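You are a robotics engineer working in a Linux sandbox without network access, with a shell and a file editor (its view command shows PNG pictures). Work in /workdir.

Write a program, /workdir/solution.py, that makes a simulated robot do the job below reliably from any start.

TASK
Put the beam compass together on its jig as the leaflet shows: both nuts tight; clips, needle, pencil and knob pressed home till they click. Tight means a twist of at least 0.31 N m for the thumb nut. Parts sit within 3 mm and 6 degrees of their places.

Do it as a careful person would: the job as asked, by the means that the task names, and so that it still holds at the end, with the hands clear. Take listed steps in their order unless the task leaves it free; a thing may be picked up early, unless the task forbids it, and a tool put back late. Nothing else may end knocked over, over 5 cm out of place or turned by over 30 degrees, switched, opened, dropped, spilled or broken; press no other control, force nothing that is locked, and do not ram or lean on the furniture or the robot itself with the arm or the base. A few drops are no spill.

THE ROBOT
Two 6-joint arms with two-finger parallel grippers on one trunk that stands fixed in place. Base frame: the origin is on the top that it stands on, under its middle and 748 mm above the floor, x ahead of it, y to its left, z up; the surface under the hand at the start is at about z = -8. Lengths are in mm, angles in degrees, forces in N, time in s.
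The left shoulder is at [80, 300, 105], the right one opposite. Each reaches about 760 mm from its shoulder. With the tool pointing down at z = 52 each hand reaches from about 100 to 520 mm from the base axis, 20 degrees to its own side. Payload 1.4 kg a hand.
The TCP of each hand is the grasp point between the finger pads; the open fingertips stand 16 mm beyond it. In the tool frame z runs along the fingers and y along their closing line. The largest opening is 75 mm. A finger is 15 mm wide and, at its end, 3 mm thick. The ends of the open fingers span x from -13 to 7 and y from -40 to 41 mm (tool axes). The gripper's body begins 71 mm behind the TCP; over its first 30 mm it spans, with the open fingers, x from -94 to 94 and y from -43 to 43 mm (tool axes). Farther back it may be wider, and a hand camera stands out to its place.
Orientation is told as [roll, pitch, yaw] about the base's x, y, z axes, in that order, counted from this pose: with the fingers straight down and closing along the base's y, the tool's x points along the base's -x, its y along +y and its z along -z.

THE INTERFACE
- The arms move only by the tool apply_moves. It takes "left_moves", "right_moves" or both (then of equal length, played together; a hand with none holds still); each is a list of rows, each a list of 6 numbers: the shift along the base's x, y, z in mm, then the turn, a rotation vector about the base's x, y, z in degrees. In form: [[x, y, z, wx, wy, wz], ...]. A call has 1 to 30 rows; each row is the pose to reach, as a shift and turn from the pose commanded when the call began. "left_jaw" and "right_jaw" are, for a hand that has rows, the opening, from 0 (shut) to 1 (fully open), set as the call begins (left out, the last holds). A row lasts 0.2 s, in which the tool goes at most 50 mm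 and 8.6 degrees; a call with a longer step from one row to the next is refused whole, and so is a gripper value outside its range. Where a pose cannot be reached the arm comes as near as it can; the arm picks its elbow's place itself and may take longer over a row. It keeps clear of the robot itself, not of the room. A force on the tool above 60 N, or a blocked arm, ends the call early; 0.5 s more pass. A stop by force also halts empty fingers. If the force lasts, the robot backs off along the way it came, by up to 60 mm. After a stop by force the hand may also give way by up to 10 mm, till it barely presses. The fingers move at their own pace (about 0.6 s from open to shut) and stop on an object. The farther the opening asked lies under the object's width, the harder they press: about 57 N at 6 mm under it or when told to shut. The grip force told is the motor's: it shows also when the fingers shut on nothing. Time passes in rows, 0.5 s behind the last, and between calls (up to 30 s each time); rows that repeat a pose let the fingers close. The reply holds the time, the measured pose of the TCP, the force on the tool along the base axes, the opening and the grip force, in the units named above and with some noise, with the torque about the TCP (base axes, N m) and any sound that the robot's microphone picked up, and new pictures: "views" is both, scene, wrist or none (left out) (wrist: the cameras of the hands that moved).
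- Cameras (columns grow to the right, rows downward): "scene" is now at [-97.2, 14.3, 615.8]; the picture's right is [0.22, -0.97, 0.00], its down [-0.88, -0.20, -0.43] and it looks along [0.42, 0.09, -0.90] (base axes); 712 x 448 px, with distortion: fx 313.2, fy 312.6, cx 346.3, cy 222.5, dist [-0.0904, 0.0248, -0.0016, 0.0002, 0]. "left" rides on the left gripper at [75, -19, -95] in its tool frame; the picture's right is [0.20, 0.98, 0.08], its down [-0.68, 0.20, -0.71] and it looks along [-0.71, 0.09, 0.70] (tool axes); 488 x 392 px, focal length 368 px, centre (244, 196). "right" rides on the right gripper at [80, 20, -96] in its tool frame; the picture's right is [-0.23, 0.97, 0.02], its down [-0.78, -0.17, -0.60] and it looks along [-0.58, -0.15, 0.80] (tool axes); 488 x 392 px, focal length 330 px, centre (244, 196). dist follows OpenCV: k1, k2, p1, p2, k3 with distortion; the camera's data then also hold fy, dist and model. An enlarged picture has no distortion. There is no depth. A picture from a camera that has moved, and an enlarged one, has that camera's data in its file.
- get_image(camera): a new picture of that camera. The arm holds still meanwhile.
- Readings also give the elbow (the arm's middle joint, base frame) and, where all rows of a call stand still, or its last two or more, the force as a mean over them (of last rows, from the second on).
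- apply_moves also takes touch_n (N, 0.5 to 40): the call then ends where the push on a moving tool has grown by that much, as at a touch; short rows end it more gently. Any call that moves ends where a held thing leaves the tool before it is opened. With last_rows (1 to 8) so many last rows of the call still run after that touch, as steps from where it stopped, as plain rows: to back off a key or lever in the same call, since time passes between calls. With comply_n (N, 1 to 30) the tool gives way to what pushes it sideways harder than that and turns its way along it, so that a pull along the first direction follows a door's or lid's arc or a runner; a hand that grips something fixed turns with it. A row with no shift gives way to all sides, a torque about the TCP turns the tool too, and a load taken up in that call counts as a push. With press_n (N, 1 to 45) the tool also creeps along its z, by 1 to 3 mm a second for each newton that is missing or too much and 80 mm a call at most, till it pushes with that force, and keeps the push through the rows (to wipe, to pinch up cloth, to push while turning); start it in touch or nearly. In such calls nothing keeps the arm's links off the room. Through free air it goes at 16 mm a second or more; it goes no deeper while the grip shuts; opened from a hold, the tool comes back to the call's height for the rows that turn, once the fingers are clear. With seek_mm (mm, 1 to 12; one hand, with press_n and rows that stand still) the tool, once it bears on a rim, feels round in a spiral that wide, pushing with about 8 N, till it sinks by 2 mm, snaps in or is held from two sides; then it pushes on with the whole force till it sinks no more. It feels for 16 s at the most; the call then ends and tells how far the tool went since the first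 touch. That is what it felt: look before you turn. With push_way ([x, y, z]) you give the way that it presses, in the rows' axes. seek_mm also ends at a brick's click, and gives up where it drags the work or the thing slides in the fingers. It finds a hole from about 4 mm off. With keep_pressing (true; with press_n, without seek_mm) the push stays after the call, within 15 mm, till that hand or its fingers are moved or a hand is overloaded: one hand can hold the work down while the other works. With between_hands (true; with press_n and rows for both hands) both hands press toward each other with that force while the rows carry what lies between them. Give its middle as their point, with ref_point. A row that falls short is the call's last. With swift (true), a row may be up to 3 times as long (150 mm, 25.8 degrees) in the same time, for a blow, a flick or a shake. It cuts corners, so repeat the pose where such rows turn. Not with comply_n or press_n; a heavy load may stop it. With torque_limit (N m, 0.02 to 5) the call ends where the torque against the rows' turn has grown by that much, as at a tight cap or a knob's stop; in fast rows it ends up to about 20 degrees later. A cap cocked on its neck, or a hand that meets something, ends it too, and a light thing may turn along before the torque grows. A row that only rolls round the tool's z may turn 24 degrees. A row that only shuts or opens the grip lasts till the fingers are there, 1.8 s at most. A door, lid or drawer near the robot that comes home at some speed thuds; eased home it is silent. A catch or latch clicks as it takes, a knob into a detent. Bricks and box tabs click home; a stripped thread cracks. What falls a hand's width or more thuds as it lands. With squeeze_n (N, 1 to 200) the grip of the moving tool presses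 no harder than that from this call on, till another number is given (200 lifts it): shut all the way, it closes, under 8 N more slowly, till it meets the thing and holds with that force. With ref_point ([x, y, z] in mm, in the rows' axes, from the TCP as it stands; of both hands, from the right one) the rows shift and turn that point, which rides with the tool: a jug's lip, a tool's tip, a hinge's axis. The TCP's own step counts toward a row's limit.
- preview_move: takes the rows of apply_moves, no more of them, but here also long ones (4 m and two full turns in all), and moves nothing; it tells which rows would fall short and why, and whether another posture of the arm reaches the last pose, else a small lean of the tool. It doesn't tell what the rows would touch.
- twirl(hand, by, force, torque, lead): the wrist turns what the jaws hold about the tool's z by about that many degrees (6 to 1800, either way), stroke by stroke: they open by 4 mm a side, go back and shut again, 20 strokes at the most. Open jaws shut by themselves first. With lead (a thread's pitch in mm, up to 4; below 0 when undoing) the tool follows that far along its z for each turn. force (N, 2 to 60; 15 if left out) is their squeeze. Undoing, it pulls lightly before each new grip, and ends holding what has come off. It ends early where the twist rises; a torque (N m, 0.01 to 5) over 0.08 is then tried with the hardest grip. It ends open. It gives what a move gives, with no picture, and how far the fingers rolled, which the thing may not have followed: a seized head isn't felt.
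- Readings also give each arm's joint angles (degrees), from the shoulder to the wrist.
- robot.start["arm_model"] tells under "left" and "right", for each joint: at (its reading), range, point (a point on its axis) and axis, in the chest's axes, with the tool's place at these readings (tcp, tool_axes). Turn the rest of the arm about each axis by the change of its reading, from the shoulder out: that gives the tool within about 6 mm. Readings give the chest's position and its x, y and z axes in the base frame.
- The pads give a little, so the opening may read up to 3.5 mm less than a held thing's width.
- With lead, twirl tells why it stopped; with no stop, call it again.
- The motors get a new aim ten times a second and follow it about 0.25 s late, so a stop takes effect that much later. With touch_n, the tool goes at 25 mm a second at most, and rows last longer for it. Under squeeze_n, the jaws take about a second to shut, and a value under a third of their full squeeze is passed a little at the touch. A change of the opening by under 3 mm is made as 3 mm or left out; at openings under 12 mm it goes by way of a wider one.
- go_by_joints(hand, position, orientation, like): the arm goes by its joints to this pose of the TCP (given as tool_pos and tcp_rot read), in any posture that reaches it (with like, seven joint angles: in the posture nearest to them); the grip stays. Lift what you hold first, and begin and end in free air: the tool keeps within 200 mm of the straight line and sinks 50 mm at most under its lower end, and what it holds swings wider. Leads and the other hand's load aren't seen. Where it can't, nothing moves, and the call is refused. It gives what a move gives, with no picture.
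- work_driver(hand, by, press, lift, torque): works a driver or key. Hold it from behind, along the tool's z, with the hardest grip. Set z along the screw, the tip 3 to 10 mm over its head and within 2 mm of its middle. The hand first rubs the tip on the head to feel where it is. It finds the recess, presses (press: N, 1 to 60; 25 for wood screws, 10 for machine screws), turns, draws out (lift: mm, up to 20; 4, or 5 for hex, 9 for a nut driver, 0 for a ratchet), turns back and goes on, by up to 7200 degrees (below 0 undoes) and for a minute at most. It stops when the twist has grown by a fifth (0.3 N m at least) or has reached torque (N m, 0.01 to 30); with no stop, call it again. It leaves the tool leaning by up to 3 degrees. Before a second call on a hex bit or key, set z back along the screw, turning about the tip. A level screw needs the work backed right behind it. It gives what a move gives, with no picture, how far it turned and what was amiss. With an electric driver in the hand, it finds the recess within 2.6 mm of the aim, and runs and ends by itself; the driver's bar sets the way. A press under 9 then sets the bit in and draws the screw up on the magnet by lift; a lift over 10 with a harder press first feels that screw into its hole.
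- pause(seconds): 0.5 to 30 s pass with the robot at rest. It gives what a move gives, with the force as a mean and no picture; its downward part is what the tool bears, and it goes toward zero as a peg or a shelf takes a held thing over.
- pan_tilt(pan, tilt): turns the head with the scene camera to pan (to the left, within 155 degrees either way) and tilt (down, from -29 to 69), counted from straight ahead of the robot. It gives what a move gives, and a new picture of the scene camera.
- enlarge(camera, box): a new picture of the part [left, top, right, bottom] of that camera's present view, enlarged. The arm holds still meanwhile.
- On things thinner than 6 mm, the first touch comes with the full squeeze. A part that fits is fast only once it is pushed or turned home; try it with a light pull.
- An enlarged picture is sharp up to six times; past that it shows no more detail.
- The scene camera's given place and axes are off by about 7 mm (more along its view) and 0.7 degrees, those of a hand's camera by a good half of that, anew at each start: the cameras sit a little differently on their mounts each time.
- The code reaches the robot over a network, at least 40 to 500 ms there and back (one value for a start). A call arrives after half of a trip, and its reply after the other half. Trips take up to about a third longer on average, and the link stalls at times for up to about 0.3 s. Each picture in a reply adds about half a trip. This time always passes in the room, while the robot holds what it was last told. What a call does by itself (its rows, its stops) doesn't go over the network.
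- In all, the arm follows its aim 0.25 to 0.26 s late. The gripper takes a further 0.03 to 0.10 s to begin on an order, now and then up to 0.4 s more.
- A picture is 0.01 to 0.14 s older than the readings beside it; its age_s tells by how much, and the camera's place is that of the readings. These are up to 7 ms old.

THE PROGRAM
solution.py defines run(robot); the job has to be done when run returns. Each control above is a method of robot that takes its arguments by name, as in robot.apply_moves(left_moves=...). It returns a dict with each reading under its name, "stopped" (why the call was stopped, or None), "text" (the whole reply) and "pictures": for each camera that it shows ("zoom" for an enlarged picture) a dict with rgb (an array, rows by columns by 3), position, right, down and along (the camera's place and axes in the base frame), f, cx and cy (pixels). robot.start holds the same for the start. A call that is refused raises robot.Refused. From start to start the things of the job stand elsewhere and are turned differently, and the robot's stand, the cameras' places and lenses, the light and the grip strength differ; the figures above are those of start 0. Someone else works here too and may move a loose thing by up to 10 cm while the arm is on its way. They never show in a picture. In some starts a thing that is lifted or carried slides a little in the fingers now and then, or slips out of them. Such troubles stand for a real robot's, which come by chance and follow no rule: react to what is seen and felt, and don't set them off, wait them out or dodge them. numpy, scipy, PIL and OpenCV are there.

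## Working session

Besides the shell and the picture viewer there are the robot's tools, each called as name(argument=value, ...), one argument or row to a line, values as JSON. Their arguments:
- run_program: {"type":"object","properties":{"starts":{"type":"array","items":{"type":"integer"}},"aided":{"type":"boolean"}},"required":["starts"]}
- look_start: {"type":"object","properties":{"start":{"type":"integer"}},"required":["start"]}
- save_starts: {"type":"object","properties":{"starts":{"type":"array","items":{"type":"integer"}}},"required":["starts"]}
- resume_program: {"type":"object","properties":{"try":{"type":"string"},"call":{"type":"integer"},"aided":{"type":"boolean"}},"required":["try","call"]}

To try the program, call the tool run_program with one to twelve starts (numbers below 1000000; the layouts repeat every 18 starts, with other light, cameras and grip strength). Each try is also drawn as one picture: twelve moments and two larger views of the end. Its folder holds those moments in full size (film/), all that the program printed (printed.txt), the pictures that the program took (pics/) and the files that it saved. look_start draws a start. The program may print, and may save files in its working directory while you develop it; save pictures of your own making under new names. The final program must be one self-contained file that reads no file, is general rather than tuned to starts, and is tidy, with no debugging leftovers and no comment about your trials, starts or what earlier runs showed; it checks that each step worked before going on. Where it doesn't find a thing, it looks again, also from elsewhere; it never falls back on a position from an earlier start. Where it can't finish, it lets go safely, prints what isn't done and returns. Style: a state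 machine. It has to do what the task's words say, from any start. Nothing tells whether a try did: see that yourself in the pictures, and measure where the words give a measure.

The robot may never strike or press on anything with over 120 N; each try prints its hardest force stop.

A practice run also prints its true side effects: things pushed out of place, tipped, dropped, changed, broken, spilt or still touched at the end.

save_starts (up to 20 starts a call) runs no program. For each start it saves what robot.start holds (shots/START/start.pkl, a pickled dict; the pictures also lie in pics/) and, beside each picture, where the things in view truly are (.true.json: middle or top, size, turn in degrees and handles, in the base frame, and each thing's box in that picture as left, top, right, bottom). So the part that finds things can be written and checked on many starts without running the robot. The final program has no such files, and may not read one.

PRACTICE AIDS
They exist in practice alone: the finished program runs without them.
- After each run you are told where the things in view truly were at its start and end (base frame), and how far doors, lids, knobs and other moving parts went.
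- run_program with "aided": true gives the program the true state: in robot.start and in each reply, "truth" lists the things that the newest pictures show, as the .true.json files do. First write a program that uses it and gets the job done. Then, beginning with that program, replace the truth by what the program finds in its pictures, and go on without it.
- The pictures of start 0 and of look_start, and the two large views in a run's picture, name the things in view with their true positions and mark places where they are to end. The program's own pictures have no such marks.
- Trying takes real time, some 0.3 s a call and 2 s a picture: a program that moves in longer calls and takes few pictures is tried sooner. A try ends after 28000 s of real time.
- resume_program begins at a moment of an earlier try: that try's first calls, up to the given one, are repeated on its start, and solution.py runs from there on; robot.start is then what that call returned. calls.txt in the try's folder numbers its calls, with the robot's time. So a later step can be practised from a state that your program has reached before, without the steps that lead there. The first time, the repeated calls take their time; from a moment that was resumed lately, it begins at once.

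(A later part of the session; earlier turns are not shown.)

```bash
cd /workdir; cat src/i_assembly.py src/j_hands.py
```

```text
# --------------------------------------------------------------------------- the assembly

@dataclass
class Step:
    """A part goes down onto its seat on the base.

    depth: how far above the seat it first may touch. entry: how far it then sinks without force.
    play: the misses along x and y, and about x, y and z, that still let it enter.
    """
    part: str
    base: str
    seat: tuple
    depth: float
    entry: float
    play: tuple
    fastening: str = "place"

    @property
    def presser(self):
        return HANDS[self.base == "pencil head" or self.seat[0] > 0]

    @property
    def rest(self):
        return self.depth - self.entry

    @property
    def lift(self):
        return max(self.depth + 9, 17)


HEADS = ("needle head", "pencil head")
STEPS = [
    Step("needle head", "jig", (-75, 0, 56.2), 7, 7, (0.3, 0.3, 2, 2, 0.8)),
    Step("pencil head", "jig", (75, 0, 56.2), 7, 7, (0.3, 0.3, 2, 2, 0.8)),
    Step("beam", "jig", (0, 0, 77.7), 33.5, 33.5, (1.5, 0.2, 2, 0.8, 0.12)),
    Step("pad 1", "needle head", (0, 0, 37.5), 17.5, 17.5, (0.5, 0.22, 2, 2, 1)),
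    Step("pad 2", "pencil head", (0, 0, 37.5), 17.5, 17.5, (0.5, 0.22, 2, 2, 1)),
    Step("nut 1", "needle head", (0, 0, 45.5), 9.5, 2, (0.5, 0.5, 2, 2, 90), "screw"),
    Step("nut 2", "pencil head", (0, 0, 45.5), 9.5, 2, (0.5, 0.5, 2, 2, 90), "screw"),
    Step("clip 1", "beam", (-112, 0, 1.55), 10.2, 8, (0.35, 0.4, 2, 2, 1.2), "press"),
    Step("clip 2", "beam", (112, 0, 1.55), 10.2, 8, (0.35, 0.4, 2, 2, 1.2), "press"),
    Step("needle", "needle head", (0, -30.1, -31.3), 52.8, 50, (0.8, 0.8, 1.5, 1.5, 90), "press"),
    Step("pencil", "pencil head", (0, -30.1, -31.3), 52.8, 50, (0.8, 0.8, 1.5, 1.5, 90), "press"),
    Step("knob", "needle", (0, 0, 96.7), 11.9, 9, (0.5, 0.5, 2, 2, 90), "press"),
]


class Assembly:
    """Knows where each part belongs, and looks how far it is from there."""

    def __init__(self, things, belief, eyes):
        self.things, self.belief, self.eyes, self.jig = things, belief, eyes, things["jig"]

    def seat(self, step):
        """Where the step's part belongs, by where its base is now."""
        belief, base, jig = self.belief, self.things[step.base], self.belief.pose(self.jig)
        mouth = nearest_twin(base.kind, belief.pose(base), jig, belief.scale)
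        mouth = mouth @ frame((step.seat + Z * step.depth) * belief.scale)
        pose = moved(mouth, turn=turn_onto(mouth[:3, 2], jig[:3, 2])) @ frame(-Z * step.depth * belief.scale)
        if step.part == "beam":
            first, second = (carry(inverse(pose) @ belief.pose(self.things[name]), 50 * Z * belief.scale)
                             for name in HEADS)
            pose = pose @ frame(Y * (first + second) / 2, turn_onto(X, (second - first) * (1, 1, 0)))
        return pose

    def offset(self, step):
        """Shift and turn of the step's part from its seat, in the seat's axes."""
        part, seat = self.things[step.part], self.seat(step)
        pose = nearest_twin(part.kind, self.belief.pose(part), seat, self.belief.scale)
        return step_between(frame(), inverse(seat) @ pose)

    def height(self, step):
        return self.offset(step)[2]

    def entered(self, step):
        offset = self.offset(step)
        return length(offset[:2]) < 3.5 and -5 < offset[2] < step.depth * self.belief.scale and length(offset[3:]) < 12

    def seated(self, step):
        offset = self.offset(step)
        return length(offset[:3]) < 2.5 and length(offset[3:]) < 5.5

    def nose(self, step):
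        """The middle of the part's underside."""
        return carry(self.seat(step), self.offset(step)[:3])

    def tool_for(self, step, height):
        """The tool pose that holds the step's part so high above its seat."""
        part, seat = self.things[step.part], self.seat(step) @ frame(Z * height)
        pose = nearest_twin(part.kind, self.belief.pose(part), seat, self.belief.scale)
        return seat @ inverse(pose) @ self.belief.pose(part.carrier)

    def expect(self, step, height=0):
        """Supposes that the part sits so high above its seat."""
        part, pose = self.things[step.part], self.seat(step) @ frame(Z * height)
        doubt = spread((0.5, 0.5, 1), min(2, 60 / part.kind.shape.radius))
        self.belief.put(part, inverse(self.belief.pose(self.jig)) @ pose, doubt, self.jig)

    def unsettle(self):
        """Allows for what a touch does to the jig and the parts that sit loosely on it."""
        self.belief.loosen(self.jig, spread((0.2, 0.2, 0), (0, 0, 0.07)))
        for thing in self.belief.located():
            if thing.carrier is self.jig:
                self.belief.stir(thing, (0.25, 0.25, 0.05), min(0.7, 25 / thing.kind.shape.radius))

    def watch(self, step, *cameras):
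        """Looks at the step's part together with what it goes onto. Tells of the part what Eyes.observe does."""
        part = self.things[step.part]
        points = np.vstack([self.eyes.corners(part), carry(self.seat(step), circle(20, step.depth - 15))])
        names = dict.fromkeys(["jig", *(HEADS if step.part == "beam" else ()), step.base, step.part])
        things = [self.things[name] for name in names]
        verdicts = [self.eyes.look(camera, things, points, 12)[-1] for camera in cameras]
        return max((verdict for verdict in verdicts if verdict is not None), default=None)


# --------------------------------------------------------------------------- handling

TIGHT_TORQUE = 0.7  # N m as read, which includes the wrist's friction
SEATED_TORQUE = 0.2
FULL_SQUEEZE, LIGHT_SQUEEZE = 200, 20


def tolerance(axes, shifts, turns):
    return np.kron(np.eye(2), axes[:3, :3]) @ np.sqrt(spread(shifts, turns))


class Hand:
    """What one arm can do, guided by its camera."""

    def __init__(self, arm, eyes, assembly):
        self.arm, self.eyes, self.assembly = arm, eyes, assembly
        self.name, self.link, self.belief, self.room = arm.hand, arm.link, arm.belief, arm.room

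    @property
    def parked(self):
        return np.abs(self.arm.joints - PARKED[self.name]).max() < 5

    def park(self):
        if not self.parked:
            self.arm.travel(PARKED[self.name])

    def withdraw(self, lift):
        """Ends every push, and lifts what the hand carries or else lets go and parks."""
        arm = self.arm
        arm.relax()
        if arm.held() and self.holds():
            arm.slide(moved(arm.pose, Z * lift), 6)
            return
        for thing in arm.held():
            self.belief.lose(thing)
        if not self.parked:
            arm.set_jaw(arm.opening + 11 * self.holds())
            arm.slide(arm.pose @ frame(-Z * 30), 6)
            self.park()

    def hover(self, tool, height, opening=None):
        self.arm.travel(self.arm.raised(self.belief.joints_to_reach(self.name, tool)[0], height), opening)

    def viewpoints(self, point, distance):
        """Joint angles, well clear of everything, at which the camera sees a point from that distance."""
        turns = [rotation(Z * yaw) @ rotation((roll, pitch, 0)) @ FINGERS_DOWN
                 for yaw in range(-180, 180, 20) for pitch in (-20, 0, 20, 40, 55) for roll in (-25, 0, 25)]
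        ahead = carry(self.eyes.mount[self.name], unit((0, -0.15, 1)) * distance)
        tools = np.array([frame(point - turn @ ahead, turn) for turn in turns])
        joints, margins = self.belief.joints_to_reach(self.name, tools)
        joints = thinned(joints[(margins > 8) & (np.abs(joints[:, 0]) < 75)], 60)
        if len(joints):
            probes = self.room.hand_probes(self.name, WIDEST_OPENING)
            joints = joints[self.room.gaps(self.name, joints, probes, self.room.obstacles(self.name), 46) > 45]
        return joints

    def view(self, point, distance):
        """Turns the camera to a point, if the arm can."""
        views = self.viewpoints(point, distance)
        if len(views):
            self.arm.travel(views[np.linalg.norm(views - PARKED[self.name], axis=1).argmin()], WIDEST_OPENING)
        return len(views) > 0

    def calibrate(self):
        """Shows the jig to the camera in postures that differ as much as may be."""
        arm, jig = self.arm, self.assembly.jig
        self.belief.forget_errors(self.name)
        views = np.vstack([self.viewpoints(carry(self.belief.pose(jig), 50 * Z), distance) for distance in (280, 380)])
        seen, verdicts = [arm.joints], []
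        for count in range(min(5, len(views))):
            apart = np.linalg.norm(views[:, None] - np.array(seen), axis=2).min(axis=1)
            seen.append(views[apart.argmax() if count else apart.argmin()])
            arm.travel(seen[-1], 40 if count == 0 else WIDEST_OPENING)
            if count == 0:
                self.eyes.balance(self.name)
                self.eyes.look_at_fingers(self.name)
                arm.set_jaw(WIDEST_OPENING)
            verdicts += self.eyes.look(self.name, [jig], border=40)
        if verdicts.count(False) > 1:
            raise Trouble(f"the {self.name} camera does not see the jig as it should")

    def aim(self, look, miss, allowed, tries):
        """Looks and corrects by turns until the miss, a step and the point that it is about, is small enough.

        Gives the last miss as a share of what is allowed."""
        for count in range(tries + 1):
            look()
            step, point = miss()
            share = np.abs(np.linalg.solve(allowed, step)).max()
            if share < 1 or count == tries:
                return share
            self.arm.correct(step, point, allowed)

    def aim_tips(self, look, goal, shifts, turns):
        def miss():
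            tips = self.arm.pose @ frame(Z * FINGERTIP)
            return step_between(tips, goal() @ frame(Z * FINGERTIP)), tips[:3, 3]

        if self.aim(look, miss, tolerance(self.arm.pose, shifts, turns), 5) > 2.5:
            raise Trouble(f"the {self.name} hand does not get into place")

    def holds(self):
        return self.arm.opening > 2 and self.link.reading[f"{self.name}_gripper_force"] > 8

    def square(self, thing):
        """Supposes that the jaws have turned a thing flat against themselves, as surely as their opening fits that."""
        point, axis, width, _ = max(thing.kind.grips, key=lambda grip: abs(thing.pose[1, :3] @ grip[1]))
        pinch, across = frame(np.array(point) * self.belief.scale), thing.pose[:3, :3] @ axis
        pose = moved(thing.pose @ pinch, turn=turn_onto(across, Y * across[1]))
        misfit = max(abs(self.arm.opening + 0.8 - width * self.belief.scale) - 0.6, 0)
        doubt = spread((1, 0.4, 1), (0.4, 1.5, 0.4)) + min(misfit, 1) * spread(1.5, 10)
        self.belief.put(thing, moved(pose, -Y * pose[1, 3]) @ inverse(pinch), doubt, self.name)

    def inspect_grip(self, thing):
        """Sees how the thing sits in the fingers, where it may have slid."""
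        for shift, turn in ((1, 1.5), (4, 12)):
            self.belief.stir(thing, shift, turn)
            if self.holds() and self.eyes.look(self.name, [thing]) != [False]:
                return
        raise Trouble(f"the {thing.name} is not in the hand as it should be")

    def look_around(self, thing):
        corners = self.eyes.corners(thing)
        around = [other for other in self.belief.located() if other is not thing and other.kind.shape.clearance(
            carry(inverse(self.belief.pose(other)), corners)).min() < 70]
        if around:
            self.eyes.look(self.name, around, corners, 90)

    def approach(self, thing, move):
        """Hovers over a thing and looks at what lies around it."""
        self.arm.relax()
        self.hover(self.belief.pose(thing) @ move.tool @ frame(-Z * move.standoff), 45, max(move.opening, 50))
        self.look_around(thing)

    def grip(self, thing, move):
        def goal(back):
            return self.belief.pose(thing) @ move.tool @ frame(-Z * back)

        def look():
            if self.eyes.look(self.name, [thing]) == [False]:
                raise Missing(thing)

        if length(step_between(self.arm.pose, goal(move.standoff)) - 45 * np.eye(6)[2]) > 20:
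            self.approach(thing, move)
            look()
        self.arm.slide(goal(move.standoff), 8, opening=move.opening)
        self.aim_tips(look, lambda: goal(move.standoff), (2, (move.opening - move.width) / 8, 2), 1.5)
        self.arm.slide(goal(0), 4)
        self.aim_tips(look, lambda: goal(0), (1.2, 1.5, 1), 1.5)
        self.arm.set_jaw(0, squeeze_n=FULL_SQUEEZE)

    def lift(self, thing, height):
        self.belief.hand_over(thing, self.name)
        if thing.kind.flat:
            self.square(thing)
        self.arm.slide(moved(self.arm.pose, Z * height), 6)
        self.inspect_grip(thing)

    def let_go(self, thing, standoff, carrier):
        self.arm.set_jaw(self.arm.opening + 11)
        self.belief.hand_over(thing, carrier)
        self.arm.slide(self.arm.pose @ frame(-Z * standoff), 6)

    def set_down(self, thing, move):
        def goal(height):
            return moved(move.target, Z * height) @ inverse(thing.pose)

        self.look_around(thing)
        self.arm.slide(goal(6), 6)
        self.aim_tips(lambda: self.look_around(thing), lambda: goal(5), (2.5, 2.5, 2), 2)
        spot = self.belief.pose(thing)[:3, 3]
        self.arm.dip(spot, spot[2] - move.target[2, 3] + 1.5)
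        self.let_go(thing, move.standoff, None)
        self.belief.put(thing, moved(move.place, (self.belief.pose(thing) - move.target)[:3, 3]), spread(3, 5))
        self.eyes.look(self.name, [thing])

    def insert(self, step):
        """Aims the held part just over its seat's mouth and dips it in, until it sinks."""
        arm, assembly = self.arm, self.assembly
        top, entry = step.depth * self.belief.scale, np.clip(step.entry, 3, 7)
        entered = top - min(0.35 * step.entry, 4.5)

        def look():
            if assembly.watch(step, self.name) is False:
                self.inspect_grip(assembly.things[step.part])

        def miss():
            nose, away = assembly.nose(step), np.r_[aside[:2], top, 0, 0, aside[2]] - assembly.offset(step)
            return np.kron(np.eye(2), assembly.seat(step)[:3, :3]) @ away - 4 * arm.lowering(nose), nose

        assembly.watch(step, self.name, "scene")
        arm.slide(assembly.tool_for(step, top + 6), 5)
        for way in (0, 0, Y, -Y, X, -X, Z, -Z):
            aside = 1.3 * np.multiply(way, (*step.play[:2], min(step.play[4], 1.5)))
            assembly.watch(step, "scene")
            allowed = tolerance(assembly.seat(step), (*step.play[:2], 1), step.play[2:])
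            allowed[:, 2] = 2 * arm.lowering(assembly.nose(step))
            self.aim(look, miss, allowed, 14)
            for beyond in (1, 3):
                arm.dip(assembly.nose(step), assembly.height(step) - top + entry + beyond)
                assembly.unsettle()
                self.belief.stir(assembly.things[step.part], 0.3, 0.5)
                look()
                if assembly.height(step) < entered:
                    return
            arm.dip(assembly.nose(step), -4.5)
        raise Trouble(f"the {step.part} does not enter")

    def lower(self, step):
        """Lets the entered part down as far as it goes without force. Where it sticks, the hand leans on it and stirs."""
        for beyond in (-1, 3, 6, 8, 10):
            goal = self.assembly.tool_for(step, step.rest - beyond)
            self.arm.slide(goal, 4, free=False)
            if beyond > 3:
                self.arm.circle(goal, 0.6 * beyond)
            self.belief.stir(self.assembly.things[step.part], 0.5, 0.5)
            self.assembly.unsettle()
            self.assembly.watch(step, self.name)
            if self.assembly.height(step) < step.rest + (1.8 if step.base == "beam" and beyond < 8 else 3.5):
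                return
        raise Trouble(f"the {step.part} sticks on its way down")

    def ring(self, step, height, grip):
        """Joint angles, clockwise, along the longest turn that the hand can make with this grip on the nut."""
        nut = self.assembly.seat(step) @ frame(Z * height)
        poses = np.array([nut @ frame(turn=Z * yaw) @ grip for yaw in range(360, -360, -3)])
        joints, margins = self.belief.joints_to_reach(self.name, poses)
        return max((run[1:] for run in np.split(joints, np.flatnonzero(margins < 2))), key=len)

    def wind(self, step, grip):
        """Turns the held nut as far as the wrist goes. True once it is tight."""
        def ahead():
            ring = self.ring(step, max(self.assembly.height(step) - 1.5, -0.3), grip)
            return ring[ring[:, 5] < self.arm.joints[5] - 2]

        with contextlib.suppress(Stopped):
            while len(ahead()) > 2 and self.link.moment(self.name)[2] < SEATED_TORQUE:
                self.arm.follow(ahead()[:40], 33, free=False, squeeze_n=LIGHT_SQUEEZE, torque_limit=SEATED_TORQUE)
        for joints in ahead()[:15]:
            self.arm.play([joints] * 2, squeeze_n=FULL_SQUEEZE)
            if self.link.moment(self.name)[2] > TIGHT_TORQUE:
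                self.arm.set_jaw(0)
                return True
        return False

    def screw(self, step):
        """Screws the nut down, stroke by stroke, until it is tight on its seat."""
        arm, assembly = self.arm, self.assembly
        grip = inverse(nearest_twin(NUT, self.belief.pose(assembly.things[step.part]), frame(), self.belief.scale)) @ arm.pose
        regrips = [frame(3.5 * Z, rotation(-Y * lean) @ FINGERS_DOWN) @ frame(-Z * FINGERTIP) for lean in range(0, 25, 4)]
        regrip = max(regrips, key=lambda each: min(len(self.ring(step, step.depth + 4, each)), 60))
        for _ in range(40):
            height, start = assembly.height(step), arm.joints[5]
            assembly.expect(step, height)
            tight, grip = self.wind(step, grip), regrip
            assembly.unsettle()
            assembly.expect(step, max(height - (start - arm.joints[5]) / 240, 0))
            arm.set_jaw(56)
            if assembly.watch(step, self.name) is False:
                raise Missing(assembly.things[step.part])
            if tight and assembly.height(step) < 1.5:
                arm.slide(moved(arm.pose, Z * 22), 6)
                return
            ring = self.ring(step, assembly.height(step) + 1, grip)
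            arm.follow(np.vstack([ring[ring[:, 5] > arm.joints[5]][::-1], ring[0]]), 45)
            goal = moved(self.belief.frames(self.name, ring[0])[6], -Z)
            self.aim_tips(lambda: assembly.watch(step, self.name), lambda: goal, (1.2, 2, 1.2), (2, 2, 10))
            arm.set_jaw(0, squeeze_n=LIGHT_SQUEEZE)
            arm.set_jaw(0)
        raise Trouble(f"the {step.part} does not get tight")

    def press(self, step, helper):
        """Pushes the gripped part down ever harder until it clicks, while the helper keeps the beam from tipping."""
        across, up = self.belief.pose(self.assembly.jig)[:3, 1:3].T
        along, start, braced = np.cross(across, up), self.arm.pose, helper.arm.motors
        wrist = helper.arm.windup(braced)[:, 3:]
        for force in range(6, 49, 3):
            brace = 0.3 * force * across * (step.base != "beam") - (10 + 0.5 * force) * up
            easing = -(along @ wrist) @ (brace @ wrist) / length(along @ wrist) ** 2
            helper.arm.push(braced, brace + along * np.clip(easing, -10, 10))
            joints = self.belief.joints_to_reach(self.name, moved(start, Z * (self.arm.pose - start)[2, 3]))[0]
            self.arm.push(joints, -force * up)
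            if self.link.clicked:
                break
        for arm in (self.arm, helper.arm):
            arm.push(arm.motors, np.zeros(3))
```

```bash
cd /workdir; cat src/g_arms.py
```

```text
# --------------------------------------------------------------------------- moving

JOINT_SIGNS = {"left": np.array([-1, 1, 1, 1, 1, 1]), "right": np.array([1, 1, 1, 1, -1, -1])}
JOINT_ZEROS = np.array([0, -0.12, 90, 90, 90, 0])
FRICTION_LAG = np.array([0.5, 1.1, 1.05, 0.85, 0.65, 0.65])
SLOWNESS = np.array([0, 0, 0, 0.6, 0.7, 0.7])
SHORT_PULSE_GAIN = np.array([0.3, 0.35, 0.5, 0.3, 0.25, 0.35])
LONG_PULSE_GAIN = np.array([0.8, 1, 1, 0.85, 0.72, 0.8])
STIFFNESS = np.array([1.35, 1.35, 1.35, 0.15, 0.15, 0.15])
PARKED = {"left": np.array([15.0, -15, -20, -12, 0, 0]), "right": np.array([-15.0, -15, -20, -12, 0, 0])}
MOST_ROWS = 30


class Trouble(Exception):
    """A step cannot go on as planned."""


class Stopped(Trouble):
    """The robot ended a move early."""


class Missing(Trouble):
    """A thing is not where it was believed to be."""

    def __init__(self, thing):
        super().__init__(thing)
        self.thing = thing

    def __str__(self):
        return f"the {self.thing.name} is not where it should be"


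class Link:
    """The robot's controls and its latest readings."""

    def __init__(self, robot):
        self.robot, self.reading, self.clicked = robot, robot.start, False

    def call(self, name, **arguments):
        try:
            reply = getattr(self.robot, name)(**arguments)
        except self.robot.Refused as refusal:
            raise Trouble(f"{name} was refused: {refusal}") from refusal
        if "left_tool_pos" in reply:
            self.reading = reply
        self.clicked |= bool(re.search("heard.*(snap|click)", reply["text"]))
        return reply

    def tool(self, hand):
        roll, pitch, yaw = self.reading[f"{hand}_tcp_rot"]
        axes = rotation(Z * yaw) @ rotation(Y * pitch) @ rotation(X * roll) @ FINGERS_DOWN
        return frame(self.reading[f"{hand}_tool_pos"], axes)

    def joints(self, hand):
        """The joint readings, made finer by the reading of the tool's place."""
        joints = (np.delete(self.reading[f"{hand}_joint angles"], 2) - JOINT_ZEROS) * JOINT_SIGNS[hand]
        frames = link_frames(hand, joints)
        slopes, miss = joint_slopes(frames, frames[6, :3, 3])[:3], (self.tool(hand) - frames[6])[:3, 3]
        return joints + slopes.T @ np.linalg.solve(slopes @ slopes.T + 9 * np.eye(3), miss)

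    def opening(self, hand):
        return self.reading[f"{hand}_opening"]

    def force(self, hand):
        return np.array(self.reading[f"{hand}_wrist_force"])

    def moment(self, hand):
        return np.array(self.reading[f"{hand}_moment"])


def finger_probes():
    """Balls (x, y, z, radius) over the finger on the side of +y, with the jaws shut."""
    sections = np.array([(*xs, *ys, z) for xs, ys, z in FINGER_SECTIONS])
    balls = []
    for z in (15.8, 13, 9, 4, -2, -9, -17, -26, -36, -47, -59):
        x0, x1, y0, y1 = (np.interp(z, sections[:, 4], column) for column in sections.T[:4])
        xs = np.linspace(x0, x1, 2 + int((x1 - x0) / (6 - z / 10)))
        balls += [(x, y, z, (16 - z) / 20) for x in xs for y in (y0, y1)]
    return np.array(balls)


class Room:
    """Tells how far an arm and its load keep from everything else."""

    FINGER = finger_probes()
    GRIPPER = [(x, y, -88, 22) for x in (-79, -53, -27, -1) for y in (-28, 0, 28)] + [(-44, 0, -130, 42)]

    def __init__(self, belief, eyes, jig):
        self.belief, self.eyes, self.jig = belief, eyes, jig
        self.fixtures = [(MAST, frame(), 1)] + [(PEDESTAL, frame(foot), 1) for foot in ARM_FOOT.values()]

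    def table(self):
        return self.belief.pose(self.jig) if self.jig.located else frame()

    def obstacles(self, hand, ignored=(), with_arm=True):
        things = [(thing.kind.shape, self.belief.pose(thing), self.belief.size(thing))
                  for thing in self.belief.located() if (hand is None or thing.carrier != hand) and thing not in ignored]
        other_arm = [(shape, pose, 1) for other in HANDS if other != hand for shape, pose in self.eyes.body(other)]
        return things + self.fixtures + (other_arm if with_arm else [])

    def hand_probes(self, hand, opening):
        camera = carry(self.eyes.mount[hand], -14 * Z)
        bracket = [(*(camera * (share, share, 1)), radius) for share, radius in ((0.3, 20), (0.6, 22), (1, 30))]
        finger = self.FINGER + np.multiply.outer(opening, [(0, 0.5, 0, 0)])
        body = np.zeros(finger.shape[:-2] + (1, 1)) + (self.GRIPPER + bracket)
        return np.concatenate([finger, finger * (1, -1, 1, 1), body], axis=-2)

    def load_probes(self, thing, pose):
        points = carry(pose, thinned(thing.kind.shape.points, 120) * self.belief.scale)
        return np.c_[points, np.zeros(len(points))]

    def distances(self, points, obstacles, reach):
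        """Distance of each point from the table and the obstacles; exact up to its reach."""
        nearest, reach = carry(inverse(self.table()), points)[:, 2], np.float32(reach)
        low, high = points.min(axis=0), points.max(axis=0)
        for shape, pose, size in obstacles:
            middle = carry(pose, shape.middle * size)
            if length(middle - np.clip(middle, low, high)) < shape.radius * size + reach.max():
                local = np.float32(carry(inverse(pose), points) / size)
                outside = np.maximum.reduce([*(np.abs(local - shape.middle) - (shape.high - shape.low) / 2).T])
                near = np.flatnonzero(outside * size < reach)
                for solid in shape.solids if len(near) else ():
                    nearest[near] = np.minimum(nearest[near], solid.distance(local[near]) * size)
        return nearest

    def gaps(self, hand, joints, probes, obstacles, widest):
        """The narrowest gap at each row of joint angles; exact up to the widest that matters."""
        frames, points, radii = self.belief.frames(hand, np.atleast_2d(joints)), [], []
        for link, balls in {6: probes, **ARM_PROBES}.items():
            points.append(balls[..., :3] @ frames[:, link, :3, :3].transpose(0, 2, 1) + frames[:, link, None, :3, 3])
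            radii.append(np.broadcast_to(balls[..., 3], points[-1].shape[:2]))
        points, radii = np.hstack(points).reshape(-1, 3), np.hstack(radii).ravel()
        return (self.distances(points, obstacles, radii + widest) - radii).reshape(len(frames), -1).min(axis=1)


class Arm:
    """Moves one arm to true poses, leading each joint by the lag that its friction causes."""

    def __init__(self, hand, link, belief, room):
        self.hand, self.link, self.belief, self.room = hand, link, belief, room
        self.told, self.ways = link.tool(hand), np.zeros(6)
        self.lags = {way: FRICTION_LAG.copy() for way in (-1, 1)}
        belief.read_joints(hand, link.joints(hand))

    @property
    def joints(self):
        return self.belief.links[self.hand]

    @property
    def motors(self):
        return self.belief.joints[self.hand]

    @property
    def pose(self):
        return self.belief.pose(self.hand)

    @property
    def opening(self):
        return self.link.opening(self.hand)

    def held(self):
        return [thing for thing in self.belief.located() if thing.carrier == self.hand]

    def call(self, name, **arguments):
        reply = self.link.call(name, **arguments)
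        self.belief.read_joints(self.hand, self.link.joints(self.hand))
        return reply

    def relax(self):
        """Tells the arm to stay where it is, which ends every push and makes its commanded pose known."""
        reading, told = self.link.reading, self.link.tool(self.hand)
        self.call("go_by_joints", hand=self.hand, position=reading[f"{self.hand}_tool_pos"],
                  orientation=reading[f"{self.hand}_tcp_rot"], like=reading[f"{self.hand}_joint angles"])
        self.told = told

    def rows(self, poses):
        """Poses as rows that count from the commanded pose, their turns running on beyond half a circle."""
        rows = [np.zeros(6)]
        for pose in poses:
            row = step_between(self.told, pose)
            beyond = row - np.r_[0, 0, 0, 360 * unit(row[3:])]
            rows.append(min(row, beyond, key=lambda each: length(each - rows[-1])))
        return {f"{self.hand}_moves": np.array(rows[1:]).tolist()}

    def play(self, commands, opening=None, **options):
        """Commands these joint angles, one row each."""
        if opening is not None:
            options[f"{self.hand}_jaw"] = float(np.clip(opening / WIDEST_OPENING, 0, 1))
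        poses = tool_pose(self.hand, np.clip(commands, *JOINT_RANGE.T))
        for part in np.array_split(poses, math.ceil(len(poses) / MOST_ROWS)):
            steps = [step_between(*pair) for pair in zip([self.told, *part], part)]
            swift = any(length(step[:3]) > 48 or length(step[3:]) > 8.2 for step in steps)
            reply = self.call("apply_moves", **self.rows(part), swift=swift, **options)
            self.told = part[-1]
            if reply["stopped"] or "short" in reply["text"]:
                self.relax()
                raise Stopped(f"the {self.hand} arm did not get there: {reply['stopped'] or 'out of reach'}")
        return reply

    def reaches(self, tool):
        """Whether the robot itself finds this tool pose clear of its body."""
        goal = self.belief.joints_to_reach(self.hand, tool)[0]
        poses = tool_pose(self.hand, np.vstack([np.linspace(self.motors, self.raised(goal, 80), 7), goal]))
        return not re.search(r"short: row [\d, ]*8", self.link.call("preview_move", **self.rows(poses))["text"])

    def lead(self):
        return self.ways * np.where(self.ways > 0, self.lags[1], self.lags[-1])

    def resting(self, steps=0):
        """A command that leaves the motors at rest so far from where they are, at the end of their slack."""
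        return self.motors + steps + 0.3 * self.lead()

    def set_jaw(self, opening, **options):
        self.play([self.resting()] * 3, opening, **options)

    def follow(self, waypoints, pace, opening=None, free=True, **options):
        """Goes through these joint angles at a pace in mm per row."""
        corners = np.vstack([self.joints, waypoints])
        fine = np.vstack([np.linspace(a, b, 9)[1:] for a, b in zip(corners, corners[1:])])
        fine = np.vstack([corners[:1], fine])
        poses = tool_pose(self.hand, fine)
        shifts, turns = np.linalg.norm([step_between(*pair).reshape(2, 3) for pair in zip(poses, poses[1:])], axis=2).T
        spans = np.maximum(shifts, 4.8 * np.maximum(turns, np.abs(np.diff(fine, axis=0)).max(axis=1)))
        way = np.r_[0, np.cumsum(spans + 1e-6)]
        shares = np.linspace(0, 1, math.ceil(1.2 * way[-1] / pace) + 1)[1:]
        shares -= 0.2 * np.sin(2 * np.pi * shares) / (2 * np.pi)
        path = np.array([np.interp(shares * way[-1], way, column) for column in fine.T]).T
        commands, reached, idle, dwell = [], self.joints, np.full(6, np.inf), 4 if pace > 12 else 2
        for joints in [*path, *[path[-1]] * (dwell + 1)]:
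            step = np.where(np.abs(joints - reached) > np.where(idle, 0.15, 0.03), joints - reached, 0)
            self.ways, reached, idle = np.where(step, np.sign(step), self.ways), reached + step, np.where(step, 0, idle + 1)
            motors = np.where(idle < np.inf, reached + self.ways * BACKLASH, self.motors)
            commands.append(motors + np.where(idle > dwell, 0.3, 1) * self.lead() + np.clip(SLOWNESS * step, -1, 1))
        self.play(commands, opening, **options)
        if free:
            self.learn(0.6 * (idle <= dwell + 2) * (reached - self.joints) * self.ways)

    def slide(self, goal, pace=5, **options):
        """Moves the tool along a straight line."""
        count = 1 + int(length(step_between(self.pose, goal)) / 12)
        poses = np.array([blend(self.pose, goal, k / count) for k in range(1, count + 1)])
        joints = np.clip(self.belief.joints_to_reach(self.hand, poses)[0], *(JOINT_RANGE + (1, -1)).T)
        self.follow(joints, pace, **options)

    def circle(self, goal, radius):
        """Leads the command once round a pose, which pulls a caught tool gently to all sides."""
        poses = np.array([*(moved(goal, shift) for shift in circle(radius, 0, sides=10)), goal])
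        self.play(self.belief.joints_to_reach(self.hand, poses)[0])

    def raised(self, joints, height):
        """Joint angles with the wrist higher and nearer to the shoulder, the tool turned as little as may be."""
        pose = tool_pose(self.hand, joints)
        outward = (link_frames(self.hand, joints)[3, :3, 3] - ARM_FOOT[self.hand]) * (1, 1, 0)
        inward = np.clip((length(outward) - 280) / 200, 0, 1) * max(height - 50, 0)
        return np.clip(joints_for(self.hand, moved(pose, Z * height - unit(outward) * inward))[0],
                       *(JOINT_RANGE + (3, -3)).T)

    def travel(self, goal, opening=None):
        """Goes to joint angles through free air, rising as far as is needed."""
        probes = [self.room.hand_probes(self.hand, max(self.opening, opening or 0))]
        probes = np.vstack(probes + [self.room.load_probes(thing, thing.pose) for thing in self.held()])
        obstacles = self.room.obstacles(self.hand)
        ends, routes = self.room.gaps(self.hand, [self.joints, goal], probes, obstacles, 30), []
        for height in (0, 40, 80, 130, 190, 260):
            corners = [self.joints, *(self.raised(end, height) for end in (self.joints, goal) if height), goal]
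            path = np.vstack([np.linspace(a, b, 3 + int(np.abs(b - a).max() / 3)) for a, b in zip(corners, corners[1:])])
            places = tool_pose(self.hand, path)[:, :3, 3]
            wanted = [gap - 1 + 0.3 * np.linalg.norm((places - end) * (1, 1, 0.1), axis=1)
                      for gap, end in zip(ends, places[[0, -1]])]
            gaps = self.room.gaps(self.hand, path, probes, obstacles, 30)
            routes.append((max((np.minimum(np.minimum(*wanted), 25) - gaps).max(), 0), height, gaps.min(), corners[1:]))
            if routes[-1][0] == 0:
                break
        _, _, narrowest, corners = min(routes)
        if narrowest < min(ends.min() - 2, 4):
            raise Trouble(f"the {self.hand} arm has no free way")
        self.follow(corners, 33, opening)

    def nudge(self, steps):
        """Turns the joints by small steps, with pulses just beyond their friction."""
        before, moving, short = self.motors, steps != 0, np.abs(steps) < 0.3
        self.ways = np.where(moving, np.sign(steps), self.ways)
        gain, rest = np.where(short, SHORT_PULSE_GAIN, LONG_PULSE_GAIN), self.resting(steps)
        extra = np.minimum(np.abs(steps) * (1 / gain - 1), np.where(short, 1.2, 0.2))
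        pulse = np.where(moving, before + steps + self.lead() + self.ways * extra, rest)
        self.play([pulse] + [np.where(short, rest, pulse)] * (0 if short.all() else 3) + [rest])
        self.learn(moving * (before + steps - self.motors) * self.ways * np.where(short, 1.2, 0.7))

    def learn(self, shortfall):
        for way, lags in self.lags.items():
            lags += (self.ways == way) * np.clip(shortfall, -0.5, 0.5)
            np.clip(lags, 0.1, 2 * FRICTION_LAG + 0.3, out=lags)

    def correct(self, miss, point, tolerance):
        """Takes away a small shift and turn of a point on the tool, sparing the joints that cannot step so finely."""
        slopes = joint_slopes(self.belief.frames(self.hand, self.joints), point)
        slopes, miss, choices = np.linalg.solve(tolerance, slopes), np.linalg.solve(tolerance, miss), []
        scatter = np.sum(slopes ** 2, axis=0) * np.array([0.12, 0.12, 0.14, 0.05, 0.05, 0.08]) ** 2
        for used in list(itertools.product((0, 1), repeat=6))[1:]:
            steps = np.linalg.solve((slopes * used).T @ (slopes * used) + 0.02 * np.eye(6), (slopes * used).T @ miss)
            choices.append((np.sum((slopes @ steps - miss) ** 2) + scatter @ used, steps))
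        steps = min(choices, key=lambda each: each[0])[1]
        if np.abs(steps).max() > 2.5:
            self.follow([self.joints + steps], 4)
        else:
            self.nudge(0.85 * steps)

    def lowering(self, point):
        """How a point on the tool moves, for each mm that it sinks, when the shoulder alone lowers it."""
        slopes = joint_slopes(self.belief.frames(self.hand, self.joints), point)[:, 1]
        return slopes / -slopes[2]

    def dip(self, point, depth, pace=2):
        """Lowers or lifts a point with the shoulder alone, so that the other joints keep their aim."""
        self.follow([self.joints + np.eye(6)[1] * length(self.lowering(point)[3:]) * depth], pace, free=depth < 0)

    def windup(self, joints):
        """How far beyond its place each joint is told to go, per newton with which the fingertips push each way."""
        frames = self.belief.frames(self.hand, joints)
        return np.degrees(joint_slopes(frames, carry(frames[6], 10 * Z))[:3]) / 1000 / STIFFNESS

    def push(self, joints, force):
        """Winds the joints up, or back, until the tool pushes with this force."""
        start, goal = joints_for(self.hand, self.told)[0], joints + force @ self.windup(joints)
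        ramp = np.linspace(start, goal, 2 + int(np.abs(goal - start).max() / 2.5))
        self.play([*ramp[1:], goal, goal])
```

```bash
cd /workdir; cat src/h_planner.py
```

```text
# --------------------------------------------------------------------------- choosing a grasp

PITCHES = np.arange(-180, 180, 7.5)
SKEWS = list(itertools.product((0, -18, 18), (0, -17, 17, -33, 33), (0, 3.5)))
RELEASE_TILTS = (0, -8, 8, -15, 15)
STOPOVER_SPOTS = {"jig": [(0, -44), (-120, -44), (120, -44)], "beam board": [(-15, -40), (-15, 30), (-15, 100)],
                  "head board": [(0, -45), (0, 45)]}
STOPOVER_COST = 6
UNSURVEYED = Shape([box((150, 400), 300, (0, 60), "paper")], spacing=100)


@dataclass
class Move:
    """A hand takes a thing, with its tool at a pose that counts from the thing, and brings it to the target.

    There it does what the ending names, after which the thing has the pose of the place."""
    hand: str
    tool: np.ndarray
    width: float
    opening: float
    standoff: float
    cost: float
    target: np.ndarray = None
    place: np.ndarray = None
    ending: str = "insert"


@dataclass
class Options:
    """Tool poses, by variant and grip, for taking or giving a thing at one place, with the costs for each hand."""
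    tools: np.ndarray
    costs: np.ndarray
    spares: tuple = (20, 13, 8)
    leeway: object = 0.1
    neighbours: list = None
    openings: dict = field(default_factory=dict)

    def __post_init__(self):
        self.least = self.costs.min(axis=1)

    def charge(self, index, costs):
        self.costs[index] = costs
        self.least = self.costs.min(axis=1)


@lru_cache
def grips_of(kind, scale):
    """Tool poses in the thing's frame, with the width between the fingers and the way back that clears the thing."""
    tools, widths, standoffs = [], [], []
    for (point, axis, width, reach), side, pitch in itertools.product(kind.grips, (-1, 1), PITCHES):
        along = rotation(axis * pitch) @ (-Z if abs(axis[2]) < 0.5 else Y)
        position = np.array(point) * scale + along * (reach * scale - FINGERTIP - 2.5 * abs(math.sin(pitch * math.pi / 90)))
        tool = frame(position, np.c_[np.cross(side * axis, along), side * axis, along])
        inside = carry(inverse(tool), thinned(kind.shape.points, 200) * scale)
        standoff = FINGERTIP - inside[np.abs(inside[:, 0]) < 25, 2].min()
        if standoff < 55:
            tools, widths, standoffs = tools + [tool], widths + [width * scale], standoffs + [standoff + 6]
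    return np.array(tools), np.array(widths), np.array(standoffs)


def cheapest_route(taking, giving, toll):
    """The cost of up to three moves, and (role, hand, place, grip) of both ends of each; role 0 takes, 1 gives.

    Costs go by hand, place and grip. Place 0 is the start for taking and the goal for giving."""
    onward, levels = np.r_[0, np.full(giving.shape[1] - 1, np.inf)], []
    for _ in range(3):
        holding = giving + onward[:, None]
        lying = taking + holding.min(axis=1, keepdims=True)
        onward, levels = np.r_[0, lying.min(axis=(0, 2))[1:] + toll], [(lying, holding), *levels]
    total, place, route = lying[:, 0].min(), 0, []
    for lying, holding in levels:
        side, grip = np.unravel_index(lying[:, place].argmin(), lying[:, place].shape)
        route.append((0, side, place, grip))
        place = holding[side, :, grip].argmin()
        route.append((1, side, place, grip))
        if place == 0:
            break
    return total, route


class Planner:
    """Finds grasps on one thing that bring it to a goal, if need be by way of stopovers or of the other hand."""

    def __init__(self, room, thing, lift=0, shunned=()):
        self.room, self.belief, self.thing, self.lift, self.shunned = room, room.belief, thing, lift, shunned
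        self.pose, self.twins = self.belief.pose(thing), twins_of(thing.kind, self.belief.scale)
        self.grips, self.widths, self.standoffs = grips_of(thing.kind, round(self.belief.scale, 2))
        self.present = np.zeros(len(self.grips), bool)
        self.obstacles = room.obstacles(None, [thing], with_arm=False)
        self.supports = [each for each in self.belief.located() if each.name in STOPOVER_SPOTS]
        for board in self.supports[1:]:
            middle = self.belief.pose(board)[:3, 3]
            beyond = frame(middle, Z * math.copysign(90, middle[1] - room.table()[1, 3]))
            if UNSURVEYED.clearance(carry(inverse(beyond), room.eyes.corners(thing))).min() > 35:
                self.obstacles.append((UNSURVEYED, beyond, 1))

    def add_present_grip(self):
        grip = inverse(self.thing.pose)
        like = np.abs(self.twins[:, None] @ self.grips - grip)[..., :3].sum(axis=(2, 3)).min(axis=0).argmin()
        self.grips, self.present = np.vstack([self.grips, [grip]]), np.r_[self.present, True]
        self.widths, self.standoffs = (np.r_[each, each[like]] for each in (self.widths, self.standoffs))

    def strain(self, hand, tools, grips):
        """A cost of each tool pose, endless unless the arm also reaches it lifted and drawn back."""
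        poses = np.array([tools] * 3)
        poses[1, :, 2, 3] += self.lift
        poses[2, :, :3, 3] -= tools[:, :3, 2] * self.standoffs[grips, None]
        joints, margins = self.belief.joints_to_reach(hand, poses)
        margin, lean = margins.min(axis=0), np.degrees(np.arccos(np.clip(-tools[:, 2, 2], -1, 1)))
        cost = np.minimum(lean / 25, 2) * lean / 25 + (np.maximum(14 - margin, 0) / 7) ** 2
        cost += (joints[0, :, 5] / 100) ** 2 + (joints[0, :, 4] / 45) ** 4
        cost += ((self.grips[grips] @ (0, 0, FINGERTIP, 1))[:, 0] / 25) ** 2
        cost += 12 * np.maximum(tools[:, 2] @ self.room.eyes.mount[hand][:, 2] + 0.35, 0)
        for failed_hand, failed in self.shunned:
            cost += (failed_hand == hand) * 8 * np.exp(-np.sum((joints[0] - failed) ** 2, axis=1) / 25 ** 2)
        return np.where(margin > 3 * ~self.present[grips], cost, np.inf)

    def options(self, poses, extras=0, skews=SKEWS[:1], **limits):
        """The options where the thing has one of these poses. A skewed grip is turned and drawn back at the tips."""
        skewed = np.array([frame(Z * (13 - back), (lean, 0, roll)) @ frame(-Z * 13) for lean, roll, back in skews])
        tools = (poses[:, None] @ self.grips @ skewed[:, None, None]).reshape(-1, len(self.grips), 4, 4)
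        extras = (np.abs(skews) @ (0.15, 0.1, 0.5))[:, None] + extras + np.zeros(len(poses))
        upright = -tools[..., 2, 2] > np.where(tools[..., 2, 3] < 50, 0.55, -0.15)
        costs, (variants, grips) = np.full((2, *upright.shape), np.inf), np.nonzero(upright)
        for cost, hand in zip(costs, HANDS):
            cost[upright] = self.strain(hand, tools[upright], grips) + extras.flat[variants]
        return Options(tools, costs, **limits)

    def weigh_crowding(self, options, side):
        """Adds the nearness of other things to one hand's costs, with the best opening for each option."""
        hand, costs = HANDS[side], options.costs[side]
        index = np.nonzero(costs < 25)
        joints, widths = self.belief.joints_to_reach(hand, options.tools[index])[0], self.widths[index[1]]
        leeway = np.broadcast_to(options.leeway, len(self.grips))[index[1]]
        best, openings, hopeful = np.full(len(joints), np.inf), np.zeros(len(joints)), np.arange(len(joints))
        for spare in options.spares[::-1]:
            gaps = np.full(len(joints), -100.0)
            for some in (hopeful[k:k + 200] for k in range(0, len(hopeful), 200)):
                probes = self.room.hand_probes(hand, widths[some] + spare)
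                gaps[some] = self.room.gaps(hand, joints[some], probes, self.obstacles, 5)
            cost = np.minimum((np.maximum(5 - gaps, 0) / 2.5) ** 2, 4) + (options.spares[0] - spare) / 10
            cost += np.where(0.5 - gaps < leeway, 8 * np.maximum(0.5 - gaps, 0) / leeway, np.inf)
            best, openings = np.minimum(cost, best), np.where(cost < best, widths + spare, openings)
            hopeful = np.flatnonzero(cost < np.inf)
        if options.neighbours and len(joints):
            gaps = self.room.gaps(hand, joints, self.room.hand_probes(hand, openings), options.neighbours, 30)
            best += (np.maximum(30 - gaps, 0) / 8) ** 2
        crowding, options.openings[side] = np.full(costs.shape, np.inf), np.zeros(costs.shape)
        crowding[index], options.openings[side][index] = best, openings
        options.charge(side, costs + crowding)

    def move(self, options, side, grip, *rest):
        variant = options.costs[side, :, grip].argmin()
        return Move(HANDS[side], inverse(self.pose) @ options.tools[variant, grip], self.widths[grip],
                    options.openings[side][variant, grip], self.standoffs[grip], *rest)

    def free_spots(self):
        """Poses in which the thing can stand on the jig's base or on a board, and whether that is the dark base."""
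        kind, scale = self.thing.kind, self.belief.scale
        for support, turn in itertools.product(self.supports, kind.stands):
            top, place = support.kind.shape.solids[0].corners[:, 2].max(), self.belief.pose(support)
            for spot, yaw in itertools.product(STOPOVER_SPOTS[support.name], range(0, dict(kind.rests)[turn], 30)):
                pose = kind.resting(turn, yaw, np.r_[spot, top] * scale, scale)
                points = carry(pose, thinned(kind.shape.points, 100) * scale)
                if self.room.distances(carry(place, points + 9 * Z), self.obstacles, 9).min() > 8:
                    yield place @ pose, support.kind is JIG

    def stopovers(self):
        """(pose, ending, options to take, options to give). A stubby thing rights itself when let go at a tilt."""
        kind, corners = self.thing.kind, self.thing.kind.shape.corners * self.belief.scale
        for pose, dark in self.free_spots():
            giving = taking = self.options(pose @ self.twins, dark * kind.stubby)
            if kind.stubby and pose[2, 2] > 0.9:
                poses = np.vstack([pose @ self.twins @ frame(turn=Y * tilt) for tilt in RELEASE_TILTS])
                poses[:, 2, 3] -= (corners @ poses[:, 2, :3].T).min(axis=0)
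                giving = self.options(poses, np.repeat(np.abs(RELEASE_TILTS) / 8, len(self.twins)), spares=(11,))
            yield pose, "set_down", taking, giving

    def handovers(self):
        """Stopovers in the air, where the hands lean away from each other. Only the beam has room for both."""
        for ahead, yaw, roll in itertools.product((300, 360) * (self.thing.kind is BEAM), (-20, 0, 20), (-45, 45)):
            pose = frame((ahead, 0, 190), Z * yaw) @ frame(turn=X * roll)
            giving, taking = self.options(pose @ self.twins), self.options(pose @ self.twins)
            for options, side in ((giving, int(roll < 0)), (taking, int(roll > 0))):
                options.charge(1 - side, np.inf)
                options.charge((side, options.tools[..., 1, 2] * (2 * side - 1) < 0.5), np.inf)
            yield pose, "hand_over", taking, giving

    def search(self, places, toll, reachable):
        """The first move of the cheapest route, or None. Crowding is weighed only where a route leads."""
        poses, endings, *roles = zip(*places)
        while True:
            total, route = cheapest_route(*(np.stack([each.least for each in role], axis=1) for role in roles), toll)
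            if total == np.inf:
                return None
            ends = [(roles[role][place], side, grip) for role, side, place, grip in route]
            unweighed = [(options, side) for options, side, _ in ends if side not in options.openings]
            if unweighed:
                self.weigh_crowding(*unweighed[0])
                continue
            for options, side, grip in ends[int(self.present[ends[0][2]]):2]:
                variant = options.costs[side, :, grip].argmin()
                if not reachable(HANDS[side], options.tools[variant, grip]):
                    options.charge((side, variant, grip), np.inf)
                    break
            else:
                move, place = self.move(*ends[0], total), route[1][2]
                move.target = options.tools[variant, grip] @ inverse(move.tool)
                move.place, move.ending = poses[place], endings[place]
                return move

    def first_move(self, goal, screwed, leeway, stops, reachable, giver=None):
        """How to begin bringing the thing to its goal, or None.

        The leeway allows for doubt about where it lies. A giver holds the thing out for the other hand."""
        holder = self.thing.carrier if self.thing.carrier in HANDS and not giver else None
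        if holder:
            self.add_present_grip()

        def start(skews):
            options = self.options(self.pose @ self.twins, 0, skews, leeway=leeway)
            if holder:
                options.charge(..., np.inf)
                options.charge((HANDS.index(holder), 0, -1), 0)
                options.openings = dict.fromkeys((0, 1), np.zeros(options.costs.shape[1:]))
            if giver:
                options.charge(HANDS.index(giver), np.inf)
                options.neighbours = [(shape, pose, 1) for shape, pose in self.room.eyes.body(giver)]
            return options

        end = self.options(goal @ self.twins, spares=(9,), leeway=np.where(self.present, 2.5, 0.1))
        if screwed:
            end.charge((..., np.abs(end.tools[..., 2, 0] + 0.19) > np.where(self.present, 0.33, 0.2)), np.inf)
            end.charge(..., end.costs + 10 * np.isinf(end.costs).mean(axis=1, keepdims=True) - 6)
        toll = STOPOVER_COST * (1 + stops)
        move = self.search([(goal, "insert", start(SKEWS[:1]), end)], toll, reachable)
        if move is None or move.cost > toll + 3:
            first = goal, "insert", start(SKEWS if self.thing.kind.stubby and not holder else SKEWS[:1]), end
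            move = self.search([first, *self.stopovers(), *self.handovers()], toll, reachable)
        return move

    def pushing_grip(self, hand, neighbours):
        """The grip on the seated thing with which a hand pushes down best, keeping well off the neighbours."""
        options, side = self.options(self.pose @ self.twins, spares=(20, 13), neighbours=neighbours), HANDS.index(hand)
        self.weigh_crowding(options, side)
        if options.least[side].min() == np.inf:
            raise Trouble(f"the {hand} hand finds no grip on the {self.thing.name}")
        return self.move(options, side, options.least[side].argmin(), options.least[side].min())
```

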